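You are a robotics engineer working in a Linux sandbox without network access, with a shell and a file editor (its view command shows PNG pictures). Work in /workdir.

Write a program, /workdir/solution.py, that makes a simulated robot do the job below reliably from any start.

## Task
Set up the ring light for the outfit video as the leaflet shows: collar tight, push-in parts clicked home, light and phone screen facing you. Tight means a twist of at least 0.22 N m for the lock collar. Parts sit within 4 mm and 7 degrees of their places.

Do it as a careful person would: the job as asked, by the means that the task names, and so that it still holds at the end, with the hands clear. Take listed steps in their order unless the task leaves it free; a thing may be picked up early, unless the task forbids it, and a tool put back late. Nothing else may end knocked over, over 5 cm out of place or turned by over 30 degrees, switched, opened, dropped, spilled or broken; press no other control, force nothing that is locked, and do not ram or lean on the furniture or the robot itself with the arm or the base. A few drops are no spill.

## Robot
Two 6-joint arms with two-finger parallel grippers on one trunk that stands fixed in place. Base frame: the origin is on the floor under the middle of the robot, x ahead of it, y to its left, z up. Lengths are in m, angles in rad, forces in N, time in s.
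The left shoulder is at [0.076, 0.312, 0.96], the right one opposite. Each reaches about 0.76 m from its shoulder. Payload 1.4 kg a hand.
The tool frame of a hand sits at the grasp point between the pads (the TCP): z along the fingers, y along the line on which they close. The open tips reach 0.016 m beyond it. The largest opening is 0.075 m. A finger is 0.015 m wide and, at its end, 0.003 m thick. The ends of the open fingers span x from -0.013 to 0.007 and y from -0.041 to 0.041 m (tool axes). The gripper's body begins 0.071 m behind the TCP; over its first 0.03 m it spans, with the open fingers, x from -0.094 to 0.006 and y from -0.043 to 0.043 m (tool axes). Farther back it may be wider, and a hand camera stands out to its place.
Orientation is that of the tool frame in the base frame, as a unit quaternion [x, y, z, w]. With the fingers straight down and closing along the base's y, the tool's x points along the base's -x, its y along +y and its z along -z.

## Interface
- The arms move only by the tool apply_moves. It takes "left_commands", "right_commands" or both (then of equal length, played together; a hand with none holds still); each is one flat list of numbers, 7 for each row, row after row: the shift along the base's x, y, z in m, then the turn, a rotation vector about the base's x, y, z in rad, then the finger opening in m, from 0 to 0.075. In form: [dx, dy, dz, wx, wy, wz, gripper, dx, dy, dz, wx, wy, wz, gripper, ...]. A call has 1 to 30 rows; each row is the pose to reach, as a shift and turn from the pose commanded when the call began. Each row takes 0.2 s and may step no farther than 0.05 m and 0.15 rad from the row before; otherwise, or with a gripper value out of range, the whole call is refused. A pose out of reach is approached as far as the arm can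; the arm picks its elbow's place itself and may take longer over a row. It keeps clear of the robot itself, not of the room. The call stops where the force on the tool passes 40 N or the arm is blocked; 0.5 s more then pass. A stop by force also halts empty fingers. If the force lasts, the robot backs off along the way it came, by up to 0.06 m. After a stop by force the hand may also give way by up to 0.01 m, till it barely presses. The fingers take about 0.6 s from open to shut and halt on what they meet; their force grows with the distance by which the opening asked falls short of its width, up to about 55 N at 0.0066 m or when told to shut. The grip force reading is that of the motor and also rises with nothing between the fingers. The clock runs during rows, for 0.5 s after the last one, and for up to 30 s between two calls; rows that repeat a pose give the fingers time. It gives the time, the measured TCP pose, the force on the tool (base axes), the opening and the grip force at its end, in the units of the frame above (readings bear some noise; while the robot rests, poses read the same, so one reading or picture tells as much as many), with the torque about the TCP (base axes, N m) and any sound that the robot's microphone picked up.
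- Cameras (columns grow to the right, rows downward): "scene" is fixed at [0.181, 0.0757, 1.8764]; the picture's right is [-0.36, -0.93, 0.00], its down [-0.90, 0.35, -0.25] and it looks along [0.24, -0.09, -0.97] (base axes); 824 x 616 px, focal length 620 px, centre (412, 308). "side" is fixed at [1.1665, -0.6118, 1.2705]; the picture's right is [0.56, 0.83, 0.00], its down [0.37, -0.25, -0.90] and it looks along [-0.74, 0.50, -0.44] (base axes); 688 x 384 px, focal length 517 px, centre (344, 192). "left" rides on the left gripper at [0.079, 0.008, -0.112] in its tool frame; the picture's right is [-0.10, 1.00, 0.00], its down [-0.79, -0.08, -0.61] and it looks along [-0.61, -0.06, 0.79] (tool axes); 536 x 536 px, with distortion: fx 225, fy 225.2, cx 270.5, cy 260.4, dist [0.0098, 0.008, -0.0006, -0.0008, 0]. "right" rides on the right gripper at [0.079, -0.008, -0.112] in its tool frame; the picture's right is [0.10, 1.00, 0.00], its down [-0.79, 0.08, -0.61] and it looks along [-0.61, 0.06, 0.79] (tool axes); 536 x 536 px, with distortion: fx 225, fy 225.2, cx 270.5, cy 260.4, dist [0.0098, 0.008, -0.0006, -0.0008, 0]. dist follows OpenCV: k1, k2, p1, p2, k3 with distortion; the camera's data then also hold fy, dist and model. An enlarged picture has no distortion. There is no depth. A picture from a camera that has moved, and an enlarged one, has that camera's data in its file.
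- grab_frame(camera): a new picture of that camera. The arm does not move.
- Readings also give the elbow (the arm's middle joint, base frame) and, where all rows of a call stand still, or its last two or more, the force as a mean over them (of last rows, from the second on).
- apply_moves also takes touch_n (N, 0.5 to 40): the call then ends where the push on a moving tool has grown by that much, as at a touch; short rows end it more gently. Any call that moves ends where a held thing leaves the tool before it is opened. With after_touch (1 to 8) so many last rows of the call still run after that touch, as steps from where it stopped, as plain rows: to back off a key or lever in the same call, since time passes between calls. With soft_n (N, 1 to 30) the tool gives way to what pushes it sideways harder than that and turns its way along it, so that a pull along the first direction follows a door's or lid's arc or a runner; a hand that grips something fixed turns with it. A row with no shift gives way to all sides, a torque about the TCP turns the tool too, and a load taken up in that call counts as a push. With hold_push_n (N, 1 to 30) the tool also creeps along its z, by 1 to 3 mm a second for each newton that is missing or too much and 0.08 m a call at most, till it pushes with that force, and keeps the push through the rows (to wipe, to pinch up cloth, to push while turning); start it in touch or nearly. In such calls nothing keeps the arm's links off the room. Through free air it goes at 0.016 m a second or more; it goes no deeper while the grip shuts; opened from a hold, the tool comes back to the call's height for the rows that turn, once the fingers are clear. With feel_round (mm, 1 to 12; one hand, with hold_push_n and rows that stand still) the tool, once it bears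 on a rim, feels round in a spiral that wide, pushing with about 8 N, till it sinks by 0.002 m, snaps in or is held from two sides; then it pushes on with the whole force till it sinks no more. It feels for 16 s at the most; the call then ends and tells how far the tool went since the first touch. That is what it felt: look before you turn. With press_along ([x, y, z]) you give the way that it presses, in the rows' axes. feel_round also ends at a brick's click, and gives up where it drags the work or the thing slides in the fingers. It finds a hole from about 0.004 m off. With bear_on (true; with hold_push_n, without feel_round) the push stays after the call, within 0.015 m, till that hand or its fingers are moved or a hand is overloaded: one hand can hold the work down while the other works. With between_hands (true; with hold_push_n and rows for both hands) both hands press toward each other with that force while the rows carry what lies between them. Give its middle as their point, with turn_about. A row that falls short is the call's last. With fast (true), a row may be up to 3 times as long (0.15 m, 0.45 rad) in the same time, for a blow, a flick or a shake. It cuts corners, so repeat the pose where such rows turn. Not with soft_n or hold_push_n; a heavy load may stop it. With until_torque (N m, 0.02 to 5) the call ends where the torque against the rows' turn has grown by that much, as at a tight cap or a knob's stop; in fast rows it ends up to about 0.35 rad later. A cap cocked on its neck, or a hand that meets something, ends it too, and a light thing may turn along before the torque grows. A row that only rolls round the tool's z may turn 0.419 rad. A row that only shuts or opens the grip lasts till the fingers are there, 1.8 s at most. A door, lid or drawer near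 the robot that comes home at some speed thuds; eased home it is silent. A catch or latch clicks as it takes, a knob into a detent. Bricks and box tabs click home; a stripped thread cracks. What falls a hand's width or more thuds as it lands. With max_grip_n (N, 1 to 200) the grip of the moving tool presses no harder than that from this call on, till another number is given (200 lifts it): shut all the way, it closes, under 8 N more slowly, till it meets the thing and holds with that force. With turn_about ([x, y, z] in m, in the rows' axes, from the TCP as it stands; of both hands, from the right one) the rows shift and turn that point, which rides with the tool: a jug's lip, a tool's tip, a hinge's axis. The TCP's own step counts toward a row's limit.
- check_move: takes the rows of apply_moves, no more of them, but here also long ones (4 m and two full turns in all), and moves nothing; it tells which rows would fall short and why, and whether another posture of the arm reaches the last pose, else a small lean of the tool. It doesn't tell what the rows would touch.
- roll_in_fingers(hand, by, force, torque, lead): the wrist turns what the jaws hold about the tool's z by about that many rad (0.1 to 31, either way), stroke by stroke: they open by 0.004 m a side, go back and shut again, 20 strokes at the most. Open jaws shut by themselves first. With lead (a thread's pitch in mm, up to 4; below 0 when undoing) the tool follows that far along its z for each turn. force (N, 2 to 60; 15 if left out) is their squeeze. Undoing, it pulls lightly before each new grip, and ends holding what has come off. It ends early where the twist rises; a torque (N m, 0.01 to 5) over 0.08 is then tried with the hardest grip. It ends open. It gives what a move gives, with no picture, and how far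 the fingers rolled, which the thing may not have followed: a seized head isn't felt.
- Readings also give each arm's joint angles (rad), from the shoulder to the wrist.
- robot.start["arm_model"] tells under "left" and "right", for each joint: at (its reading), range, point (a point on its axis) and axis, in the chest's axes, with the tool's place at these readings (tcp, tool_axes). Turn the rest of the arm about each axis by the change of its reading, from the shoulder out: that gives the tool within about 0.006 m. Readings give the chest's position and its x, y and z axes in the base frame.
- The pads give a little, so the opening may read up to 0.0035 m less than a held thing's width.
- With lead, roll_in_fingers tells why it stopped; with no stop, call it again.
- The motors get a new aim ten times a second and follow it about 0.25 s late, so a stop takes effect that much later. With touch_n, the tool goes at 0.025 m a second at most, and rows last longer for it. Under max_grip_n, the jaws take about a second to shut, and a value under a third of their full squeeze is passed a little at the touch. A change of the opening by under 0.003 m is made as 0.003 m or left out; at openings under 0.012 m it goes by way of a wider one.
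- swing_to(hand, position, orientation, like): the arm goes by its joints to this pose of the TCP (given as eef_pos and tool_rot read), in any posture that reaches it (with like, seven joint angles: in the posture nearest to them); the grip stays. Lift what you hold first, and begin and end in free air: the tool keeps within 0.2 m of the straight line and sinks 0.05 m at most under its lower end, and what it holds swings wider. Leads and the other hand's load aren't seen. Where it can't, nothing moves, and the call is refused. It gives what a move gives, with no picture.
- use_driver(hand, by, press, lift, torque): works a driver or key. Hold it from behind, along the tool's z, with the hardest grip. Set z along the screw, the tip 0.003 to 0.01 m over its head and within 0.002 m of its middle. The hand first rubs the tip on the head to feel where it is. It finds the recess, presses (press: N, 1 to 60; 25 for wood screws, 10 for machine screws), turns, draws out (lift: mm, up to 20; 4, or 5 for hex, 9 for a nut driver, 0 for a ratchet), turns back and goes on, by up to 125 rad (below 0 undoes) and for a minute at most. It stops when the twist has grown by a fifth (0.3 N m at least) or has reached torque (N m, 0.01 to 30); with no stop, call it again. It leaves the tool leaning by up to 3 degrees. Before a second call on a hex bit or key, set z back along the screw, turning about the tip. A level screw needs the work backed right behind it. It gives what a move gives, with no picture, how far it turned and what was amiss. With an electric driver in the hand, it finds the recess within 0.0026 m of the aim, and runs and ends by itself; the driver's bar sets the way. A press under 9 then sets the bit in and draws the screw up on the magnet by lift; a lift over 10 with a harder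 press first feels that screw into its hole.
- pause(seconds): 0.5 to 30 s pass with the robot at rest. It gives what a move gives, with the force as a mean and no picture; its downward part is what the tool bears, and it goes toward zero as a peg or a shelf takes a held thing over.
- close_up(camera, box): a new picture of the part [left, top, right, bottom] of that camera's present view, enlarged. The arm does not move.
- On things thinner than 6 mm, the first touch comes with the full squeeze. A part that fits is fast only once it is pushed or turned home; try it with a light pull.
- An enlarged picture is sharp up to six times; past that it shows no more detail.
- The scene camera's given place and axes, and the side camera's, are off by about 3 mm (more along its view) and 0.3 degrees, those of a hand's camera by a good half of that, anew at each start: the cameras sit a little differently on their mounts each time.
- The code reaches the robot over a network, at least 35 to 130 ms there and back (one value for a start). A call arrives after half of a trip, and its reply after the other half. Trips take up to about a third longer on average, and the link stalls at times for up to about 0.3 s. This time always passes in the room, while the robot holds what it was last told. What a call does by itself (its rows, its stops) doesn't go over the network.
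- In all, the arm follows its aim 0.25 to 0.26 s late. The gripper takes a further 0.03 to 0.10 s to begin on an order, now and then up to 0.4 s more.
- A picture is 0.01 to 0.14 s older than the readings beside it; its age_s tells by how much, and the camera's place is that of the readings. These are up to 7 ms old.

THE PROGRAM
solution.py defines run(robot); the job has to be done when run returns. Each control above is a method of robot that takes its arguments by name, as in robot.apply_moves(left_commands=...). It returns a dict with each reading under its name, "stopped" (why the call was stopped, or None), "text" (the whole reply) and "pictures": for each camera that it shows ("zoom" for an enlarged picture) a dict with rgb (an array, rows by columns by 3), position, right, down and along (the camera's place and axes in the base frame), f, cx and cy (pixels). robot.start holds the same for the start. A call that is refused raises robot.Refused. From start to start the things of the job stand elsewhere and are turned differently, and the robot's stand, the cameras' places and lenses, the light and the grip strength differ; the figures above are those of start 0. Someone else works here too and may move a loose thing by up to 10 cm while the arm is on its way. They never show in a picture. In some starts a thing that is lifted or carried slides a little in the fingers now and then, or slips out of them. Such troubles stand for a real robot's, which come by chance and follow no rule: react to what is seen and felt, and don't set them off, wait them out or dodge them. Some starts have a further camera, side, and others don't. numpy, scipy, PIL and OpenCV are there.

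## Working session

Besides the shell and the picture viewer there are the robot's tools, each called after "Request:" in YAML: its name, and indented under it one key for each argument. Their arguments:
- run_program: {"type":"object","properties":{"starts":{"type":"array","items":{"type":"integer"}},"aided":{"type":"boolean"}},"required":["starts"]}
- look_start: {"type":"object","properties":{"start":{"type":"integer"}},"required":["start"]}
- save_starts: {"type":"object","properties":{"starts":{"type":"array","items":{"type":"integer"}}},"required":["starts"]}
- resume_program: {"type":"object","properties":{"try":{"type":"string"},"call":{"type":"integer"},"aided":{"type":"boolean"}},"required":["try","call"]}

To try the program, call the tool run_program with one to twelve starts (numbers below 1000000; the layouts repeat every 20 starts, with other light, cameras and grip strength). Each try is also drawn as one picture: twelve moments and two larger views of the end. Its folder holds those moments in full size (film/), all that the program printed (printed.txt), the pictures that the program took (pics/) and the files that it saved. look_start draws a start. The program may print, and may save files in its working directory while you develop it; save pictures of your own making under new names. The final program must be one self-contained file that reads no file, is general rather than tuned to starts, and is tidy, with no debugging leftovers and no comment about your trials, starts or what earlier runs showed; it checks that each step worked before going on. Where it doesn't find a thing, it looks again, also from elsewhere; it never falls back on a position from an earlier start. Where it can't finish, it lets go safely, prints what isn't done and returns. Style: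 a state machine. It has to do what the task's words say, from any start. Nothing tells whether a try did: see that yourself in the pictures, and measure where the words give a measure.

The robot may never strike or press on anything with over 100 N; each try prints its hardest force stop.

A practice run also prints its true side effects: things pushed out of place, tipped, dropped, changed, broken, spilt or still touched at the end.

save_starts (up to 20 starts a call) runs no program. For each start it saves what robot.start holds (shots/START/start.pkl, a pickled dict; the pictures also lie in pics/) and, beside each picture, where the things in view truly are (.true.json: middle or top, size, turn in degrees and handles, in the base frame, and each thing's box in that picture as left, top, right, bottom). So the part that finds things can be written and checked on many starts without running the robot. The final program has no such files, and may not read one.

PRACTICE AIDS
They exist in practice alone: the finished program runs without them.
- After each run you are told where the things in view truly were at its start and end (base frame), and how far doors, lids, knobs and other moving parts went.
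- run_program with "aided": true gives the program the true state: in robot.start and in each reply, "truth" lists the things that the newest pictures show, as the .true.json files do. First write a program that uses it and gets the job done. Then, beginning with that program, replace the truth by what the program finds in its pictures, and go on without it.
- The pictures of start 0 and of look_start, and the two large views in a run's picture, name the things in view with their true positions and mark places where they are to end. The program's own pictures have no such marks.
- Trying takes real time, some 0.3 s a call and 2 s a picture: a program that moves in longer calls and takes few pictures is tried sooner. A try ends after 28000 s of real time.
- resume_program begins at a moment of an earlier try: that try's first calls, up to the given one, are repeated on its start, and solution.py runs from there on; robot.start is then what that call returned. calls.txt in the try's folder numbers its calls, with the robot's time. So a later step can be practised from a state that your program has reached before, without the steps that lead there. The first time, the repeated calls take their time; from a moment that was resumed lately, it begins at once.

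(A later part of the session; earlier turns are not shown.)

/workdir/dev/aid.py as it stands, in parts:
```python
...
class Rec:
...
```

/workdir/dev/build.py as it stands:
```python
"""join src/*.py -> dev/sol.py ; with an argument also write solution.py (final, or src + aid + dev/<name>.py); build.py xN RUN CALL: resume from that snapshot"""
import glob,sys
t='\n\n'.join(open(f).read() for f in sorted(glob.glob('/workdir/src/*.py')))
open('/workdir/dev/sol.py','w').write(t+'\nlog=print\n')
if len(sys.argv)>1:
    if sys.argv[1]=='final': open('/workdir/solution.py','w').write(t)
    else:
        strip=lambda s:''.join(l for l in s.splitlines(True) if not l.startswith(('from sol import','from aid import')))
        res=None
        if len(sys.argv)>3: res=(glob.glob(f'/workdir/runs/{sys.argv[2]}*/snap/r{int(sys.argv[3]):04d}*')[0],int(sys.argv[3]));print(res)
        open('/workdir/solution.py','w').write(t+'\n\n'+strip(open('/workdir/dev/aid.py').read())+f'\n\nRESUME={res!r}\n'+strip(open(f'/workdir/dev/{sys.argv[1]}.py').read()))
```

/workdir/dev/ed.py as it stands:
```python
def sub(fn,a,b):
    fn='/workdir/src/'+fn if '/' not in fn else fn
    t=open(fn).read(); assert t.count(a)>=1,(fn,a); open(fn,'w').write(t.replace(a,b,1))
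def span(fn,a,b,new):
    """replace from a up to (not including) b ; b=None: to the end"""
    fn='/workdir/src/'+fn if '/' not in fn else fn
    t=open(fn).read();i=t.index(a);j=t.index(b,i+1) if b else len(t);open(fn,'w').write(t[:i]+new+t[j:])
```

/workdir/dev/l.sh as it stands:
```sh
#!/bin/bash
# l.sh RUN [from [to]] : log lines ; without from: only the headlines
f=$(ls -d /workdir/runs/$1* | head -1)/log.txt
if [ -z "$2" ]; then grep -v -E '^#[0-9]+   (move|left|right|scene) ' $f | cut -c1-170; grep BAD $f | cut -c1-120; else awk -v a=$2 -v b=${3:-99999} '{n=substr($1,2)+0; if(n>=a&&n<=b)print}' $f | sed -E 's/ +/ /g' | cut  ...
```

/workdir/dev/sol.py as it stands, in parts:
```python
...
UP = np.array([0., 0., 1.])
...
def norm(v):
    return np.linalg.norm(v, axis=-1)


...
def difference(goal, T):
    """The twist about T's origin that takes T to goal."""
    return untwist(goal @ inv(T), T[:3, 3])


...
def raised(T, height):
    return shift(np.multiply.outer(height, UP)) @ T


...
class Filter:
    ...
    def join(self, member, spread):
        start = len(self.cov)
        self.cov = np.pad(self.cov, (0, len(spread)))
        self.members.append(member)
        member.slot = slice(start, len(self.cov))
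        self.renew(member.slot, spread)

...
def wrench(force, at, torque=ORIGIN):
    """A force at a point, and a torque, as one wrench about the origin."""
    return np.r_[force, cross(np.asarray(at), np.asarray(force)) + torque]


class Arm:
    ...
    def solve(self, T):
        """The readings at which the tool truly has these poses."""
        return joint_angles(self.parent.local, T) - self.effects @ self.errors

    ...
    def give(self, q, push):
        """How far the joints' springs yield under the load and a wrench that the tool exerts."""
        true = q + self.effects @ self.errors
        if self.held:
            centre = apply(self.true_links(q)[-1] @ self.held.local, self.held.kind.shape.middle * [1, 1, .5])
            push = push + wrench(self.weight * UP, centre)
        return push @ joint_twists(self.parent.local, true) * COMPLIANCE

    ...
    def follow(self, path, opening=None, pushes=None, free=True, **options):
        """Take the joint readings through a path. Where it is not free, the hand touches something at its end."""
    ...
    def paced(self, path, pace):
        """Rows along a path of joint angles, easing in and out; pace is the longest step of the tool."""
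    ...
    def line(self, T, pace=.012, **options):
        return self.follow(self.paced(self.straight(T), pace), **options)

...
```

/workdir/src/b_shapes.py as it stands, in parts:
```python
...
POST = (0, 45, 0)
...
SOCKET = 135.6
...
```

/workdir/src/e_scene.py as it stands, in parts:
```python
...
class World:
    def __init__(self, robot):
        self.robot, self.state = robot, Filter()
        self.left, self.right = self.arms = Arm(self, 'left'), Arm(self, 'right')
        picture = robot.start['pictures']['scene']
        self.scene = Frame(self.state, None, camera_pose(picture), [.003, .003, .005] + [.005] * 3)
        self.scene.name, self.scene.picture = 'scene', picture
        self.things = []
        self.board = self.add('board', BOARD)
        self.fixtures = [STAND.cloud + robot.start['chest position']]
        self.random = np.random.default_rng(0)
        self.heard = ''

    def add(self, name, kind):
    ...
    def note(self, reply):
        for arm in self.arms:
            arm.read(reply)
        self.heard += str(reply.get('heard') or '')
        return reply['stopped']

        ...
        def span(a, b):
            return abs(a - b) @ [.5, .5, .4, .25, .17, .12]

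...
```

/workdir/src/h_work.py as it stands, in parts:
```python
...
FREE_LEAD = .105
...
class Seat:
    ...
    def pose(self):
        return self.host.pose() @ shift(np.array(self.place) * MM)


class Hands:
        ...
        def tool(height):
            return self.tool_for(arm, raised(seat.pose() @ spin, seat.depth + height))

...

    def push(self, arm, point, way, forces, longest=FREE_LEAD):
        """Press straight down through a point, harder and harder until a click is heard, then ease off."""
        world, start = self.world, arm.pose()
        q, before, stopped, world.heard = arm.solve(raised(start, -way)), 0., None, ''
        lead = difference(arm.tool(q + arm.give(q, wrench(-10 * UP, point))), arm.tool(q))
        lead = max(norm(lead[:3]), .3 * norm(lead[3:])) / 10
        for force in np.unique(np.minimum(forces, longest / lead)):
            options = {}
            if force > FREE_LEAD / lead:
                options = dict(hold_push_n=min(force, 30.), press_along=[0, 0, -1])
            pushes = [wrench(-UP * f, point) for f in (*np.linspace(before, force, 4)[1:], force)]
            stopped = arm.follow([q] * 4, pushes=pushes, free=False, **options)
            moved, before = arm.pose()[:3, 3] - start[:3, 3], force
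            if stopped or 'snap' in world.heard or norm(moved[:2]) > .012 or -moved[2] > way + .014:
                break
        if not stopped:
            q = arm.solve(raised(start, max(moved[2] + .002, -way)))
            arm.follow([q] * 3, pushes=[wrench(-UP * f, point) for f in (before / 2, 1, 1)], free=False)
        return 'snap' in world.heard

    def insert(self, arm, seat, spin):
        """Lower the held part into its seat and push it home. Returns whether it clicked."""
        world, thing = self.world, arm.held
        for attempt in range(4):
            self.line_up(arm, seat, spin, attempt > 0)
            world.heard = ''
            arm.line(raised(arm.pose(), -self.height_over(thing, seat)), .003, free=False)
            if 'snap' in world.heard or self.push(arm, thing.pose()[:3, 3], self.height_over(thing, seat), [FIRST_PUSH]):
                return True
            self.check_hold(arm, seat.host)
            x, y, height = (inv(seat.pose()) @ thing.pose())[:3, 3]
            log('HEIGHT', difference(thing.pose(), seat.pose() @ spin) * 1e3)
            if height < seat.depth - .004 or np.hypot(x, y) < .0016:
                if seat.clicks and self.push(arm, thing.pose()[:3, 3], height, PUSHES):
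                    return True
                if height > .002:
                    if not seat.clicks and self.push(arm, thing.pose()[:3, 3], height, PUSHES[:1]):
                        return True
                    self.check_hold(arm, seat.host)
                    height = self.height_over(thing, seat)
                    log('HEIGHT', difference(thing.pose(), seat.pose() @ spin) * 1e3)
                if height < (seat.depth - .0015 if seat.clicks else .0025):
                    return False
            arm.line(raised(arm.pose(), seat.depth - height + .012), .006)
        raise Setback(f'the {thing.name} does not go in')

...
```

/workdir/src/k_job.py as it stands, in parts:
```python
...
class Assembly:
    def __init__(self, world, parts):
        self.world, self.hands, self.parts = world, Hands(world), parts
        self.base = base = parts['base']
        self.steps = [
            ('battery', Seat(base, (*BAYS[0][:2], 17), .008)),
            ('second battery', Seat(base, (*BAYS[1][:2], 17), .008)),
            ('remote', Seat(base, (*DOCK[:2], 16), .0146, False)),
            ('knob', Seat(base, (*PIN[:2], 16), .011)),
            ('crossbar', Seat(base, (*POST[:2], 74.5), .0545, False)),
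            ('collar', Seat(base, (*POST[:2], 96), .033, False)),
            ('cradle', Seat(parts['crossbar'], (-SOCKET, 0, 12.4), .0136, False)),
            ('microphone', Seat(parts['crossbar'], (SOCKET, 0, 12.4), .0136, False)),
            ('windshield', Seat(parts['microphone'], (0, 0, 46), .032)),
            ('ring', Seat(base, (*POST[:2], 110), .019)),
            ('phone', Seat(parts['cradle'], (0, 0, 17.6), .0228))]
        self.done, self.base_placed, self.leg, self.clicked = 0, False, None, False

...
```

Request:
resume_program:
  try: "022_start0"
  call: 772
  aided: true

```text
start 0: the program ran to its end; ended at 1224 s after 41 calls; force stops 1, the hardest at 51 N; side effects: rl foam is still touched; picture: runs/023_start0/film.png
truly, at the start (base frame, m): light stand base middle [0.545, 0.0, 0.793], turned -90.0 degrees; shutter remote middle [0.517, -0.205, 0.755], turned 151.0 degrees; crossbar middle [0.411, 0.218, 0.749], turned -97.0 degrees; phone middle [0.485, 0.345, 0.8], turned -90.0 degrees; battery pack middle [0.351, -0.205, 0.742], turned -176.0 degrees; battery pack middle [0.424, -0.313, 0.742], turned 6.0 degrees; dimmer knob middle [0.473, -0.453, 0.729], turned 111.0 degrees; lock collar middle [0.576, -0.414, 0.737], turned 168.0 degrees; ring light middle [0.605, 0.3, 0.82], turned -90.0 degrees; phone cradle middle [0.486, 0.215, 0.768], turned -90.0 degrees; microphone middle [0.654, -0.147, 0.74], turned -107.0 degrees; microphone windshield middle [0.587, -0.35, 0.747], turned -20.0 degrees; floral shorts middle [0.459, 0.569, 0.754], its own corners (two of the hem, then the upper outer ends) [[0.449, 0.523, 0.721], [0.578, 0.532, 0.721], [0.578, 0.636, 0.725], [0.429, 0.662, 0.722]], the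 middle of its top edge [0.535, 0.589, 0.721], 18% lying open
truly, at the end (base frame, m): light stand base middle [0.424, -0.148, 0.793], turned -91.0 degrees; shutter remote middle [0.386, -0.245, 0.771], turned -91.0 degrees; crossbar middle [0.469, -0.149, 0.817], turned -91.0 degrees; phone middle [0.481, 0.339, 0.8], turned -90.0 degrees; battery pack middle [0.39, -0.055, 0.759], turned -92.0 degrees; battery pack middle [0.389, -0.123, 0.759], turned 89.0 degrees; dimmer knob middle [0.387, -0.189, 0.755], turned 136.0 degrees; lock collar middle [0.469, -0.149, 0.824], turned -144.0 degrees; ring light middle [0.47, -0.149, 0.932], turned -92.0 degrees; phone cradle middle [0.472, -0.014, 0.855], turned -90.0 degrees; microphone middle [0.465, -0.284, 0.855], turned 112.0 degrees; microphone windshield middle [0.465, -0.284, 0.885], turned 152.0 degrees; beige felt board middle [0.5, -0.007, 0.731], turned -90.0 degrees; floral shorts middle [0.459, 0.569, 0.754], its own corners (two of the hem, then the upper outer ends) [[0.449, 0.523, 0.721], [0.578, 0.532, 0.721], [0.578, 0.636, 0.725], [0.429, 0.662, 0.722]], the middle of its top edge [0.535, 0.589, 0.721], 18% lying open
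SETBACK the right arm finds no clear way
```

```bash
cd /workdir/dev; echo > over.py; ./l.sh 023 700 | grep -v -E 'settle|travel|line'
```

```text
#772 PLAN remote right legs 1 price 6.3 w 0.032 tilt 40 -> 40 cpu0.2
#774 right remote ok q0.71 s0 n298 moved [ 1.4 -0.4 -0.4] 0.4deg err [ 2. 0.2 -0.1] cpu0.0
#776 right remote ok q0.73 s0 n297 moved [-0.1 -0. -0.3] 0.4deg err [ 2.1 0.2 -0.2] cpu0.0
#779 move right 4 push press at [ 380. -244. 790.] short [0.7 0.6 0.7] 0.3deg F [0. 0. 7.] w31.0 push [-0. -0. -7.]
#780 move right 4 push press at [ 377. -244. 789.] short [3.6 0.2 2.3] 1.0deg F [4. 1. 7.] w31.0 push [ -0. -0. -14.]
#781 move right 4 push press at [ 376. -244. 787.] short [4.1 0.3 3.4] 1.1deg F [-3. 1. 22.] w31.0 push [ -0. -0. -20.] {'hold_push_n': np.float64(20.0), 'press_along': [0, 0,
#782 move right 4 push press at [ 376. -244. 786.] short [5. 0. 4.9] 1.4deg F [-3. -0. 22.] w31.0 push [ -0. -0. -26.] {'hold_push_n': np.float64(26.0), 'press_along': [0, 0, 
#783 move right 4 push press at [ 375. -244. 785.] short [5.4 0.1 5.5] 1.5deg F [-2. -1. 22.] w31.0 push [ -0. -0. -28.] {'hold_push_n': np.float64(27.542721222730485), 'press
#784 SAYS ['stopped in row 4 (right hand): the force on the tool passed its limit at 51 N (the readings are from after the stop); the commanded pose is now the measured one']
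#784 move right 3 push press at [ 385. -243. 789.] short [-5.3 0. 1.4] 1.4deg F [ 5. 1. -0.] w31.0 push [-0. -0. -1.]
#787 right base ok q0.72 s1 n333 moved [ 1.2 -0.4 1. ] 0.0deg err [1.3 1.1 0.5] cpu0.1
#787 right remote ok q0.72 s1 n149 moved [-3.3 -0.4 -0.9] 1.2deg err [ 5.9 1. -2.7] cpu0.0
#787 TEST remote False [ 97.4 -31.63 12.97]
#787 PLAN cradle left legs 1 price 4.6 w 0.0277 tilt 28 -> 28 cpu0.1
#790 left cradle ok q0.69 s2 n460 moved [ 1.1 0.9 -2.2] 1.4deg err [ 1.8 0.7 -2.3] cpu0.1
#792 left cradle ok q0.67 s0 n466 moved [0.6 0.5 0.3] 0.1deg err [ 2.2 1. -2.3] cpu0.3
#798 move left 4 push press at [478. -13. 876.] short [ 1.2 -0.1 3.2] 0.5deg F [-1. 1. 4.] w27.1 push [-0. -0. -7.]
#799 move left 4 push press at [477. -12. 874.] short [ 2.3 -0.9 5. ] 0.9deg F [-0. -1. 11.] w27.1 push [ -0. -0. -14.]
#800 SAYS ['heard: snap']
#800 move left 4 push press at [476. -13. 870.] short [ 3. -0.2 9.5] 1.2deg F [ 0. -2. 20.] w27.1 push [ -0. -0. -20.] {'hold_push_n': np.float64(20.0), 'press_along': [0, 0, 
#801 move left 3 push press at [480. -12. 876.] short [-1.1 -0.7 0.7] 0.6deg F [ 0. -3. 1.] w27.1 push [-0. -0. -1.]
#804 left crossbar ok q0.75 s0 n361 moved [0.4 0.7 0.4] 0.2deg err [ 0.3 0.4 -0.7] cpu0.1
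#804 left cradle ok q0.67 s0 n461 moved [-0.9 -0.8 0.4] 1.3deg err [ 3. 0.5 -3.3] cpu0.3
#804 TEST cradle True [-134.42 0.91 9.69]
#804 PLAN microphone right legs 1 price 13.8 w 0.022 tilt 0 -> 0 cpu1.0
#806 SAYS ['heard: snap']
#807 right microphone ok q0.57 s1 n54 moved [ 2.4 3. -0.3] 0.2deg err [3. 3.1 0.9] cpu0.1
#809 right microphone ok q0.68 s0 n55 moved [-0. 0. -0.6] 0.2deg err [3.2 3.1 0.8] cpu0.0
#813 TEST microphone the fingers missed the microphone
#813 STATE fetch 10 t 1224.1
#813 PLAN phone left legs 1 price 2.7 w 0.008 tilt 30 -> 31 cpu0.0
#813 SETBACK the right arm finds no clear way
```

```bash
cd /workdir/dev; export OMP_NUM_THREADS=1; python - <<'E'
import re
for l in open('/workdir/runs/023_start0/raw.txt'):
    n=int(l.split()[0][1:])
    if 779<=n<=786 or 799<=n<=801 or 805<=n<=812:
        side='left' if 799<=n<=801 else 'right'
        print(n,' | '.join(p.replace(side+'_','') for p in l.strip().split(' | ')[0:] if not p.startswith(('left' if side=='right' else 'right',side+'_elbow',side+'_tool_rot')))[:420])
E
./l.sh 023 802 813; sed -n '779,786p' ../runs/023_start0/calls.txt | cut -c1-400
```

```text
779 #779 apply_moves clock: 1171.6 | eef_pos: [0.3809, -0.2455, 0.7859] | ft_force: [0.1, 0.0, 6.7] | ft_torque: [-0.08, -0.08, -0.05] | width: 0.031 | grasp_force: 55.4 | joint angles: [0.218, 0.23, 0.0, 2.606, -0.36, 1.726, 0.211] | right joints allow a turn about the tool's z of: [1.92, -2.443] | stops so far: 1
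780 #780 apply_moves clock: 1173.0 | eef_pos: [0.3785, -0.2456, 0.7847] | ft_force: [4.4, 1.1, 7.4] | ft_torque: [-0.12, -0.23, 0.03] | width: 0.031 | grasp_force: 54.8 | joint angles: [0.22, 0.23, 0.0, 2.608, -0.351, 1.723, 0.209] | right joints allow a turn about the tool's z of: [1.92, -2.443] | stops so far: 1
781 #781 apply_moves clock: 1174.0 | eef_pos: [0.3777, -0.2459, 0.7838] | ft_force: [-2.8, 0.7, 21.9] | ft_torque: [-0.23, 0.14, -0.05] | width: 0.031 | grasp_force: 54.9 | joint angles: [0.22, 0.234, 0.0, 2.609, -0.354, 1.723, 0.209] | right hand out of reach, approached as far as the arm can: row 2 (row 2: the arm would meet the robot's body; short by 0.007 m and 0.017 rad) | right joints allow a turn about the tool's 
782 #782 apply_moves clock: 1174.8 | eef_pos: [0.3769, -0.2453, 0.782] | ft_force: [-3.1, -0.2, 21.8] | ft_torque: [-0.23, 0.13, -0.03] | width: 0.031 | grasp_force: 54.9 | joint angles: [0.222, 0.239, 0.0, 2.609, -0.354, 1.724, 0.209] | right hand out of reach, approached as far as the arm can: row 1 (row 1: the arm would meet the robot's body; short by 0.01 m and 0.035 rad) | right joints allow a turn about the tool's 
783 #783 apply_moves clock: 1175.6 | eef_pos: [0.3768, -0.2452, 0.7817] | ft_force: [-2.5, -1.0, 21.8] | ft_torque: [-0.24, 0.15, -0.05] | width: 0.031 | grasp_force: 55.1 | joint angles: [0.222, 0.241, 0.0, 2.609, -0.354, 1.724, 0.209] | right hand out of reach, approached as far as the arm can: row 1 (row 1: the arm would meet the robot's body; short by 0.003 m and 0.017 rad) | right joints allow a turn about the tool'
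784 #784 apply_moves clock: 1176.8 | eef_pos: [0.3872, -0.2448, 0.7853] | ft_force: [4.8, 0.6, -0.4] | ft_torque: [0.0, -0.48, 0.1] | width: 0.031 | grasp_force: 54.7 | joint angles: [0.222, 0.25, 0.0, 2.609, -0.41, 1.733, 0.208] | right joints allow a turn about the tool's z of: [1.92, -2.269] | stops so far: 2, the hardest at 51 N | stopped in row 4 (right hand): the force on the tool passed its limit at 51 N (the read
785 #785 apply_moves clock: 1178.2 | eef_pos: [0.3867, -0.2452, 0.7853] | ft_force: [-1.1, -0.7, 0.7] | mean force: [-0.43, 0.02, 0.46] | ft_torque: [0.0, -0.06, 0.0] | width: 0.0488 | grasp_force: 0.0 | joint angles: [0.22, 0.25, 0.0, 2.609, -0.407, 1.733, 0.208] | right joints allow a turn about the tool's z of: [1.92, -2.269] | stops so far: 2, the hardest at 51 N
786 #786 apply_moves clock: 1180.4 | eef_pos: [0.349, -0.2449, 0.8259] | ft_force: [3.4, -0.2, -1.3] | ft_torque: [0.04, -0.07, 0.04] | width: 0.0488 | grasp_force: 0.1 | joint angles: [0.253, -0.058, 0.0, 2.684, -0.157, 1.749, 0.237] | right joints allow a turn about the tool's z of: [1.92, -2.443] | stops so far: 2, the hardest at 51 N
799 #799 apply_moves clock: 1199.9 | eef_pos: [0.4711, -0.0214, 0.8836] | ft_force: [-0.5, -1.3, 11.1] | ft_torque: [0.11, 0.08, -0.02] | width: 0.0271 | grasp_force: 55.1 | joint angles: [0.688, 0.731, 0.0, 1.243, 0.696, 1.789, 0.567] | left joints allow a turn about the tool's z of: [2.618, -1.396] | stops so far: 2, the hardest at 51 N
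800 #800 apply_moves clock: 1201.2 | eef_pos: [0.4703, -0.0222, 0.8796] | ft_force: [0.3, -2.3, 19.7] | ft_torque: [0.46, 0.31, 0.08] | width: 0.0271 | grasp_force: 55.1 | joint angles: [0.689, 0.737, 0.0, 1.25, 0.686, 1.785, 0.565] | left joints allow a turn about the tool's z of: [2.618, -1.396] | heard: snap | stops so far: 2, the hardest at 51 N
801 #801 apply_moves clock: 1202.8 | eef_pos: [0.4739, -0.0214, 0.8871] | ft_force: [0.4, -3.3, 1.4] | ft_torque: [0.37, 0.16, 0.12] | width: 0.0271 | grasp_force: 55.6 | joint angles: [0.688, 0.719, 0.0, 1.255, 0.675, 1.799, 0.567] | left joints allow a turn about the tool's z of: [2.618, -1.396] | stops so far: 2, the hardest at 51 N
805 #805 apply_moves clock: 1213.5 | eef_pos: [0.2344, -0.4643, 1.1192] | ft_force: [0.1, 0.9, 0.0] | ft_torque: [0.02, 0.0, -0.02] | width: 0.0488 | grasp_force: 0.0 | joint angles: [-0.75, -0.264, 0.0, 1.503, 1.405, 1.578, 0.002] | stops so far: 2, the hardest at 51 N
806 #806 apply_moves clock: 1217.4 | eef_pos: [0.4684, -0.2859, 0.9101] | ft_force: [-1.4, -0.3, 3.2] | ft_torque: [0.04, 0.09, 0.03] | width: 0.0403 | grasp_force: 0.7 | joint angles: [-0.073, 0.489, 0.0, 1.496, 1.175, 1.548, 1.991] | right joints allow a turn about the tool's z of: [0.0, -4.189] | heard: snap | stops so far: 2, the hardest at 51 N
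808 #808 apply_moves clock: 1219.1 | eef_pos: [0.4694, -0.2817, 0.8681] | ft_force: [-0.4, 0.1, 1.5] | ft_torque: [0.07, 0.02, 0.07] | width: 0.0399 | grasp_force: 0.0 | joint angles: [-0.054, 0.545, 0.0, 1.578, 1.054, 1.567, 2.023] | right joints allow a turn about the tool's z of: [0.0, -4.189] | stops so far: 2, the hardest at 51 N
810 #810 apply_moves clock: 1220.7 | eef_pos: [0.4704, -0.2811, 0.8526] | ft_force: [1.8, -0.6, 1.6] | ft_torque: [0.04, 0.06, -0.05] | width: 0.0403 | grasp_force: 0.1 | joint angles: [-0.047, 0.567, 0.0, 1.604, 1.004, 1.578, 2.019] | right joints allow a turn about the tool's z of: [0.0, -4.189] | stops so far: 2, the hardest at 51 N
811 #811 apply_moves clock: 1221.7 | eef_pos: [0.4688, -0.2815, 0.8513] | ft_force: [2.5, -0.6, -0.2] | ft_torque: [0.04, 0.02, 0.04] | width: 0.0399 | grasp_force: 0.0 | joint angles: [-0.049, 0.567, 0.0, 1.611, 1.002, 1.578, 2.025] | right joints allow a turn about the tool's z of: [0.0, -4.189] | stops so far: 2, the hardest at 51 N
812 #812 apply_moves clock: 1222.7 | eef_pos: [0.4689, -0.2822, 0.8516] | ft_force: [1.3, 1.2, 0.8] | ft_torque: [-0.03, 0.01, -0.05] | width: 0.0399 | grasp_force: 0.1 | joint angles: [-0.056, 0.567, 0.0, 1.611, 1.002, 1.566, 2.019] | right joints allow a turn about the tool's z of: [0.0, -4.189] | stops so far: 2, the hardest at 51 N
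#803 move left 8 line let_go at [455. -7. 911.] short [-1.2 -1.5 9.2] 0.4deg F [ 2. -2. -0.] w44.9
#804 left crossbar ok q0.75 s0 n361 moved [0.4 0.7 0.4] 0.2deg err [ 0.3 0.4 -0.7] cpu0.1
#804 left cradle ok q0.67 s0 n461 moved [-0.9 -0.8 0.4] 1.3deg err [ 3. 0.5 -3.3] cpu0.3
#804 TEST cradle True [-134.42 0.91 9.69]
#804 PLAN microphone right legs 1 price 13.8 w 0.022 tilt 0 -> 0 cpu1.0
#805 move left 21 travel park at [ 237. 455. 1114.] short [ 0.3 -0.2 -3.5] 0.8deg F [1. 1. 2.] w44.9
#806 SAYS ['heard: snap']
#806 move right 16 travel grip at [ 468. -285. 910.] short [ 0.2 0.2 -3.5] 1.5deg F [-1. -0. 3.] w40.3
#807 right microphone ok q0.57 s1 n54 moved [ 2.4 3. -0.3] 0.2deg err [3. 3.1 0.9] cpu0.1
#808 move right 5 line grip at [ 469. -281. 869.] short [0.1 1.2 7.5] 0.6deg F [-0. 0. 2.] w39.9
#809 right microphone ok q0.68 s0 n55 moved [-0. 0. -0.6] 0.2deg err [3.2 3.1 0.8] cpu0.0
#810 move right 4 line grip at [ 470. -280. 854.] short [-1.1 -0.3 0.1] 0.6deg F [ 2. -1. 2.] w40.3
#810 settle [-1.37 -0.28 -0.01 8.59 -4.12 -3.68] [0 0 0 1 0 1] [ 0. 0. -0. 5.59 0. 3.51]
#811 move right 2 settle grip at [ 468. -280. 852.] short [0.4 0.9 1.6] 0.3deg F [ 2. -1. -0.] w39.9
#811 settle [ 0.25 0.02 1.72 8.4 -9.02 1.88] [1 0 0 0 1 1] [ -7.95 -0. 0. 0. -18.89 -7.47]
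#812 move right 2 settle grip at [ 468. -279. 852.] short [0. 0.8 0.3] 0.4deg F [1. 1. 1.] w39.9
#812 settle [ 0.27 -0.51 1.32 -2.02 -8.57 0.72] [0 1 0 0 1 0] [ 0. -3.71 0. 0. 2.84 0. ]
#813 TEST microphone the fingers missed the microphone
#813 STATE fetch 10 t 1224.1
#813 PLAN phone left legs 1 price 2.7 w 0.008 tilt 30 -> 31 cpu0.0
#813 SETBACK the right arm finds no clear way
779 1171.6 s apply_moves
780 1173.0 s apply_moves
781 1174.0 s apply_moves
782 1174.8 s apply_moves
783 1175.6 s apply_moves
784 1176.8 s apply_moves
785 1178.2 s apply_moves
786 1180.4 s apply_moves
```

View /workdir/runs/023_start0/film.png

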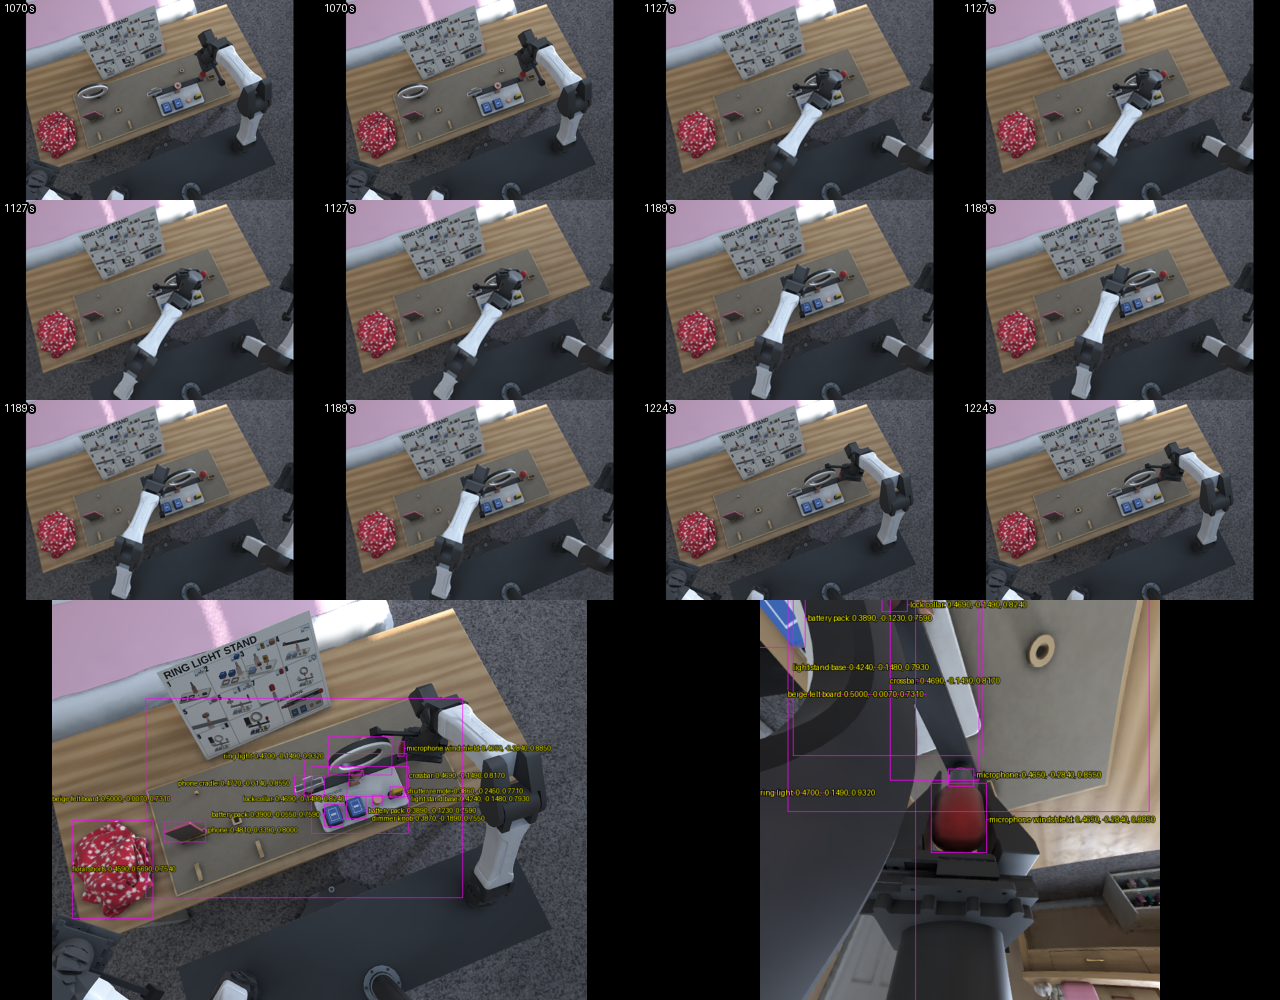

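```bash
cd /workdir/dev; export OMP_NUM_THREADS=1
python - <<'E'
from ed import *
sub('k_job.py',"(-SOCKET, 0, 12.4), .0136, False)","(-SOCKET, 0, 12), .014)")
sub('k_job.py',"(SOCKET, 0, 12.4), .0136, False)","(SOCKET, 0, 12), .014)")
sub('k_job.py',"(*POST[:2], 110), .019)","(*POST[:2], 111.5), .0175)")
span('h_work.py',"    def push(self","    def insert(",'''    def push(self, arm, point, way, forces, longest=FREE_LEAD):
        """Press straight down through a point, harder and harder until a click is heard, then ease off."""
        world, start = self.world, arm.pose()
        q, force, stopped = arm.solve(raised(start, -way)), 0., None
        lead = difference(arm.tool(q + arm.give(q, wrench(-10 * UP, point))), arm.tool(q))
        lead = max(norm(lead[:3]), .3 * norm(lead[3:])) / 10

        def ramp(to, **options):
            steps = [*np.linspace(force, to, 2 + int(abs(to - force) / 3))[1:], to]
            return arm.follow([q] * len(steps), pushes=[wrench(-UP * f, point) for f in steps], free=False, **options)

        for wanted in np.unique(np.minimum(forces, longest / lead)):
            if wanted * lead <= FREE_LEAD + 1e-6:
                stopped, force = ramp(wanted), wanted
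            else:
                stopped, force = ramp(wanted, hold_push_n=min(wanted, 30.), press_along=[0, 0, -1]), arm.force[2]
                if not stopped:
                    arm.aim = q + arm.give(q, wrench(-UP * force, point))
            moved = arm.pose()[:3, 3] - start[:3, 3]
            if stopped or world.clicked or force < wanted - 5 or norm(moved[:2]) > .012 or -moved[2] > way + .016:
                break
        if not stopped:
            q = arm.solve(raised(start, max(moved[2] + .002, -way)))
            ramp(1.)
        return world.clicked

''')
sub('e_scene.py',"        self.heard = ''\n","        self.clicked = False\n")
sub('e_scene.py',"        self.heard += str(reply.get('heard') or '')\n","        self.clicked |= 'snap' in str(reply.get('heard'))\n")
sub('h_work.py',"""            world.heard = ''
            arm.line(raised""","""            world.clicked = False
            arm.line(raised""")
sub('h_work.py',"if 'snap' in world.heard or self.push","if world.clicked or self.push")
E
echo "w.clicked=False" > over.py; python build.py x4 022 772
```

```text
('/workdir/runs/022_start0/snap/r0772_fetch.pkl', 772)
```

Request:
resume_program:
  try: "022_start0"
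  call: 772
  aided: true

```text
start 0: the program ran to its end; ended at 1242 s after 49 calls; force stops 0; side effects: none; picture: runs/024_start0/film.png
truly, at the start (base frame, m): light stand base middle [0.545, 0.0, 0.793], turned -90.0 degrees; shutter remote middle [0.517, -0.205, 0.755], turned 151.0 degrees; crossbar middle [0.411, 0.218, 0.749], turned -97.0 degrees; phone middle [0.485, 0.345, 0.8], turned -90.0 degrees; battery pack middle [0.351, -0.205, 0.742], turned -176.0 degrees; battery pack middle [0.424, -0.313, 0.742], turned 6.0 degrees; dimmer knob middle [0.473, -0.453, 0.729], turned 111.0 degrees; lock collar middle [0.576, -0.414, 0.737], turned 168.0 degrees; ring light middle [0.605, 0.3, 0.82], turned -90.0 degrees; phone cradle middle [0.486, 0.215, 0.768], turned -90.0 degrees; microphone middle [0.654, -0.147, 0.74], turned -107.0 degrees; microphone windshield middle [0.587, -0.35, 0.747], turned -20.0 degrees; floral shorts middle [0.459, 0.569, 0.754], its own corners (two of the hem, then the upper outer ends) [[0.449, 0.523, 0.721], [0.578, 0.532, 0.721], [0.578, 0.636, 0.725], [0.429, 0.662, 0.722]], the middle of its top edge [0.535, 0.589, 0.721], 18% lying open
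truly, at the end (base frame, m): light stand base middle [0.424, -0.148, 0.793], turned -91.0 degrees; shutter remote middle [0.386, -0.244, 0.771], turned -92.0 degrees; crossbar middle [0.468, -0.149, 0.817], turned -91.0 degrees; phone middle [0.468, -0.013, 0.905], turned -91.0 degrees; battery pack middle [0.39, -0.055, 0.759], turned -92.0 degrees; battery pack middle [0.389, -0.123, 0.759], turned 89.0 degrees; dimmer knob middle [0.387, -0.189, 0.755], turned 136.0 degrees; lock collar middle [0.469, -0.149, 0.824], turned -144.0 degrees; ring light middle [0.47, -0.149, 0.932], turned -92.0 degrees; phone cradle middle [0.472, -0.014, 0.855], turned -91.0 degrees; microphone middle [0.465, -0.284, 0.855], turned 112.0 degrees; microphone windshield middle [0.463, -0.284, 0.884], turned 157.0 degrees; beige felt board middle [0.499, -0.007, 0.731], turned -90.0 degrees; leaflet middle [0.805, 0.034, 0.853], turned -85.0 degrees
```

```bash
cd /workdir/dev; ./l.sh 024 700 | grep -v -E 'settle|travel|line'
cat > x8.py <<'E'
def run(robot):
    w=World(Rec(robot))
    for a in w.arms: a.follow(a.paced(np.linspace(a.q,a.home,12),.036))
    r=w.robot.grab_frame(camera='scene');truth=w.robot.truth;pics=[r['pictures']['scene']]
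    for x,y in itertools.product(range(4),range(4)):
        pics.append(w.robot.close_up(camera='scene',box=[x*183,y*137,x*183+275,y*137+205])['pictures']['zoom'])
    start={k:v for k,v in robot.start.items()}
    pickle.dump(dict(start=start,moved={k:v for k,v in w.robot.moved.items() if k!='pictures'},truth=truth,pics=[dict(p,rgb=cv2.imencode('.png',p['rgb'])[1]) for p in pics]),open('tiles.pkl','wb'))
E
python build.py x8; df -h /workdir | tail -1
```

```text
#772 STATE fetch 10 t 1158.3
#772 PLAN phone left legs 1 price 2.7 w 0.008 tilt 30 -> 31 cpu0.0
#776 left phone ok q0.58 s4 n500 moved [-3.9 -2.3 6.4] 0.8deg err [0.5 5.4 0.5] cpu0.3
#778 left phone ok q0.56 s3 n590 moved [ 0.3 -1.3 6. ] 0.4deg err [0.7 4.9 0.6] cpu0.3
#783 left phone ok q0.60 s5 n412 moved [-0.5 0.1 8.9] 0.8deg err [-0.7 5.3 1.8] cpu0.2
#783 STATE insert 10 t 1178.2
#785 left cradle BAD moved [0. 0. 0.] 0.0deg err [ 0.5 0.5 -1.9] cpu0.0
#785 left phone ok q0.54 s2 n432 moved [ 0.2 -5.3 3.7] 3.2deg err [0.9 1.7 0.2] cpu0.3
#789 left cradle ok q0.64 s1 n60 moved [-2.7 0.1 -0.4] 0.3deg err [-0.2 0.6 -1.7] cpu0.1
#789 left phone ok q0.53 s4 n435 moved [ 0.6 -9.1 5.5] 7.5deg err [1.9 2.9 2.8] cpu0.3
#789 DOUBT 9.754379649396046
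#791 right cradle ok q0.65 s0 n388 moved [0.6 0.3 1.2] 0.6deg err [-0.1 0.6 -1.7] cpu0.2
#791 right phone ok q0.72 s2 n579 moved [ 0.8 0.1 -6. ] 0.8deg err [ 2.5 2.7 -3. ] cpu0.1
#793 left cradle ok q0.69 s0 n57 moved [-0.6 0.1 0. ] 0.2deg err [-0.3 0.9 -1.3] cpu0.1
#793 left phone ok q0.54 s1 n402 moved [-0.4 0.4 0.3] 0.6deg err [ 3. 2.1 -2.9] cpu0.3
#794 right cradle ok q0.66 s0 n383 moved [-0. 0. -0.] 0.4deg err [-0.2 0.9 -1.4] cpu0.2
#794 right phone ok q0.69 s0 n607 moved [0.1 0.5 0.2] 0.3deg err [ 3. 2.5 -2.7] cpu0.1
#799 move left 4 ramp push at [479. -11. 957.] short [ 0.2 -1. 2. ] 0.9deg F [-1. -1. 4.] w7.9 push [-0. -0. -7.]
#800 move left 4 ramp push at [478. -12. 959.] short [-0.7 -1.3 -1.4] 0.4deg F [ 4. -2. -1.] w7.9 push [-0. -0. -1.]
#801 left cradle ok q0.77 s0 n70 moved [1.9 0.9 1.4] 0.9deg err [ 1. 0.9 -1.5] cpu0.1
#801 left phone ok q0.54 s1 n394 moved [-0.2 0.4 0.2] 0.6deg err [ 0.1 2.7 -3.6] cpu0.3
#801 HEIGHT [-0.72 1.31 -0.71 1.67 -3.15 -3.05]
#802 move left 6 ramp push at [477. -11. 953.] short [ 0.8 -1.3 6.9] 1.6deg F [ 4. -2. 10.] w7.9 push [ -0. -0. -14.]
#803 move left 3 ramp push at [476. -9. 951.] short [ 0.3 -3.5 9.1] 1.9deg F [-1. -1. 14.] w7.9 push [ -0. -0. -19.]
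#804 move left 8 ramp push at [479. -13. 962.] short [-2.1 0.2 -4.7] 0.8deg F [-4. 1. -3.] w7.9 push [-0. -0. -1.]
#806 STATE inspect 10 t 1216.7
#807 left cradle ok q0.55 s2 n176 moved [-2.5 -1.8 1.3] 0.2deg err [ 0.8 0.9 -1.4] cpu0.2
#807 left phone ok q0.59 s4 n499 moved [-1.5 2.3 3. ] 2.2deg err [3.7 2.1 0. ] cpu0.4
#807 SEATED phone False [-2.1 1.73 20.54] tilt [0.02 0.01 1. ]
#807 PLAN phone left legs 1 price 6.5 w 0.008 tilt 40 -> 40 cpu0.0
#810 left phone ok q0.72 s1 n489 moved [-2.1 1.4 -0. ] 1.1deg err [1.7 2.4 0.2] cpu0.2
#812 left phone ok q0.72 s0 n473 moved [ 0.1 1.8 -0.2] 0.6deg err [1.7 2.5 0.1] cpu0.2
#816 move left 4 ramp push at [472. -8. 955.] short [ 0.2 -0.9 -0.4] 0.3deg F [-3. 1. 2.] w7.9 push [-0. -0. -7.]
#817 move left 4 ramp push at [473. -7. 952.] short [-0.7 -0.9 2. ] 0.5deg F [-1. 0. 14.] w7.9 push [ -0. -0. -14.]
#818 SAYS ['heard: snap']
#818 move left 4 ramp push at [471. -7. 949.] short [ 1.4 -1.7 4.6] 0.8deg F [ 2. -0. 19.] w7.9 push [ -0. -0. -20.]
#819 move left 8 ramp push at [473. -9. 958.] short [-1.6 -0.5 -3.9] 0.7deg F [ 2. -1. -1.] w7.9 push [-0. -0. -1.]
#821 PRESSED True
/dev/vda        252G  2.7G   79G   4% /
```

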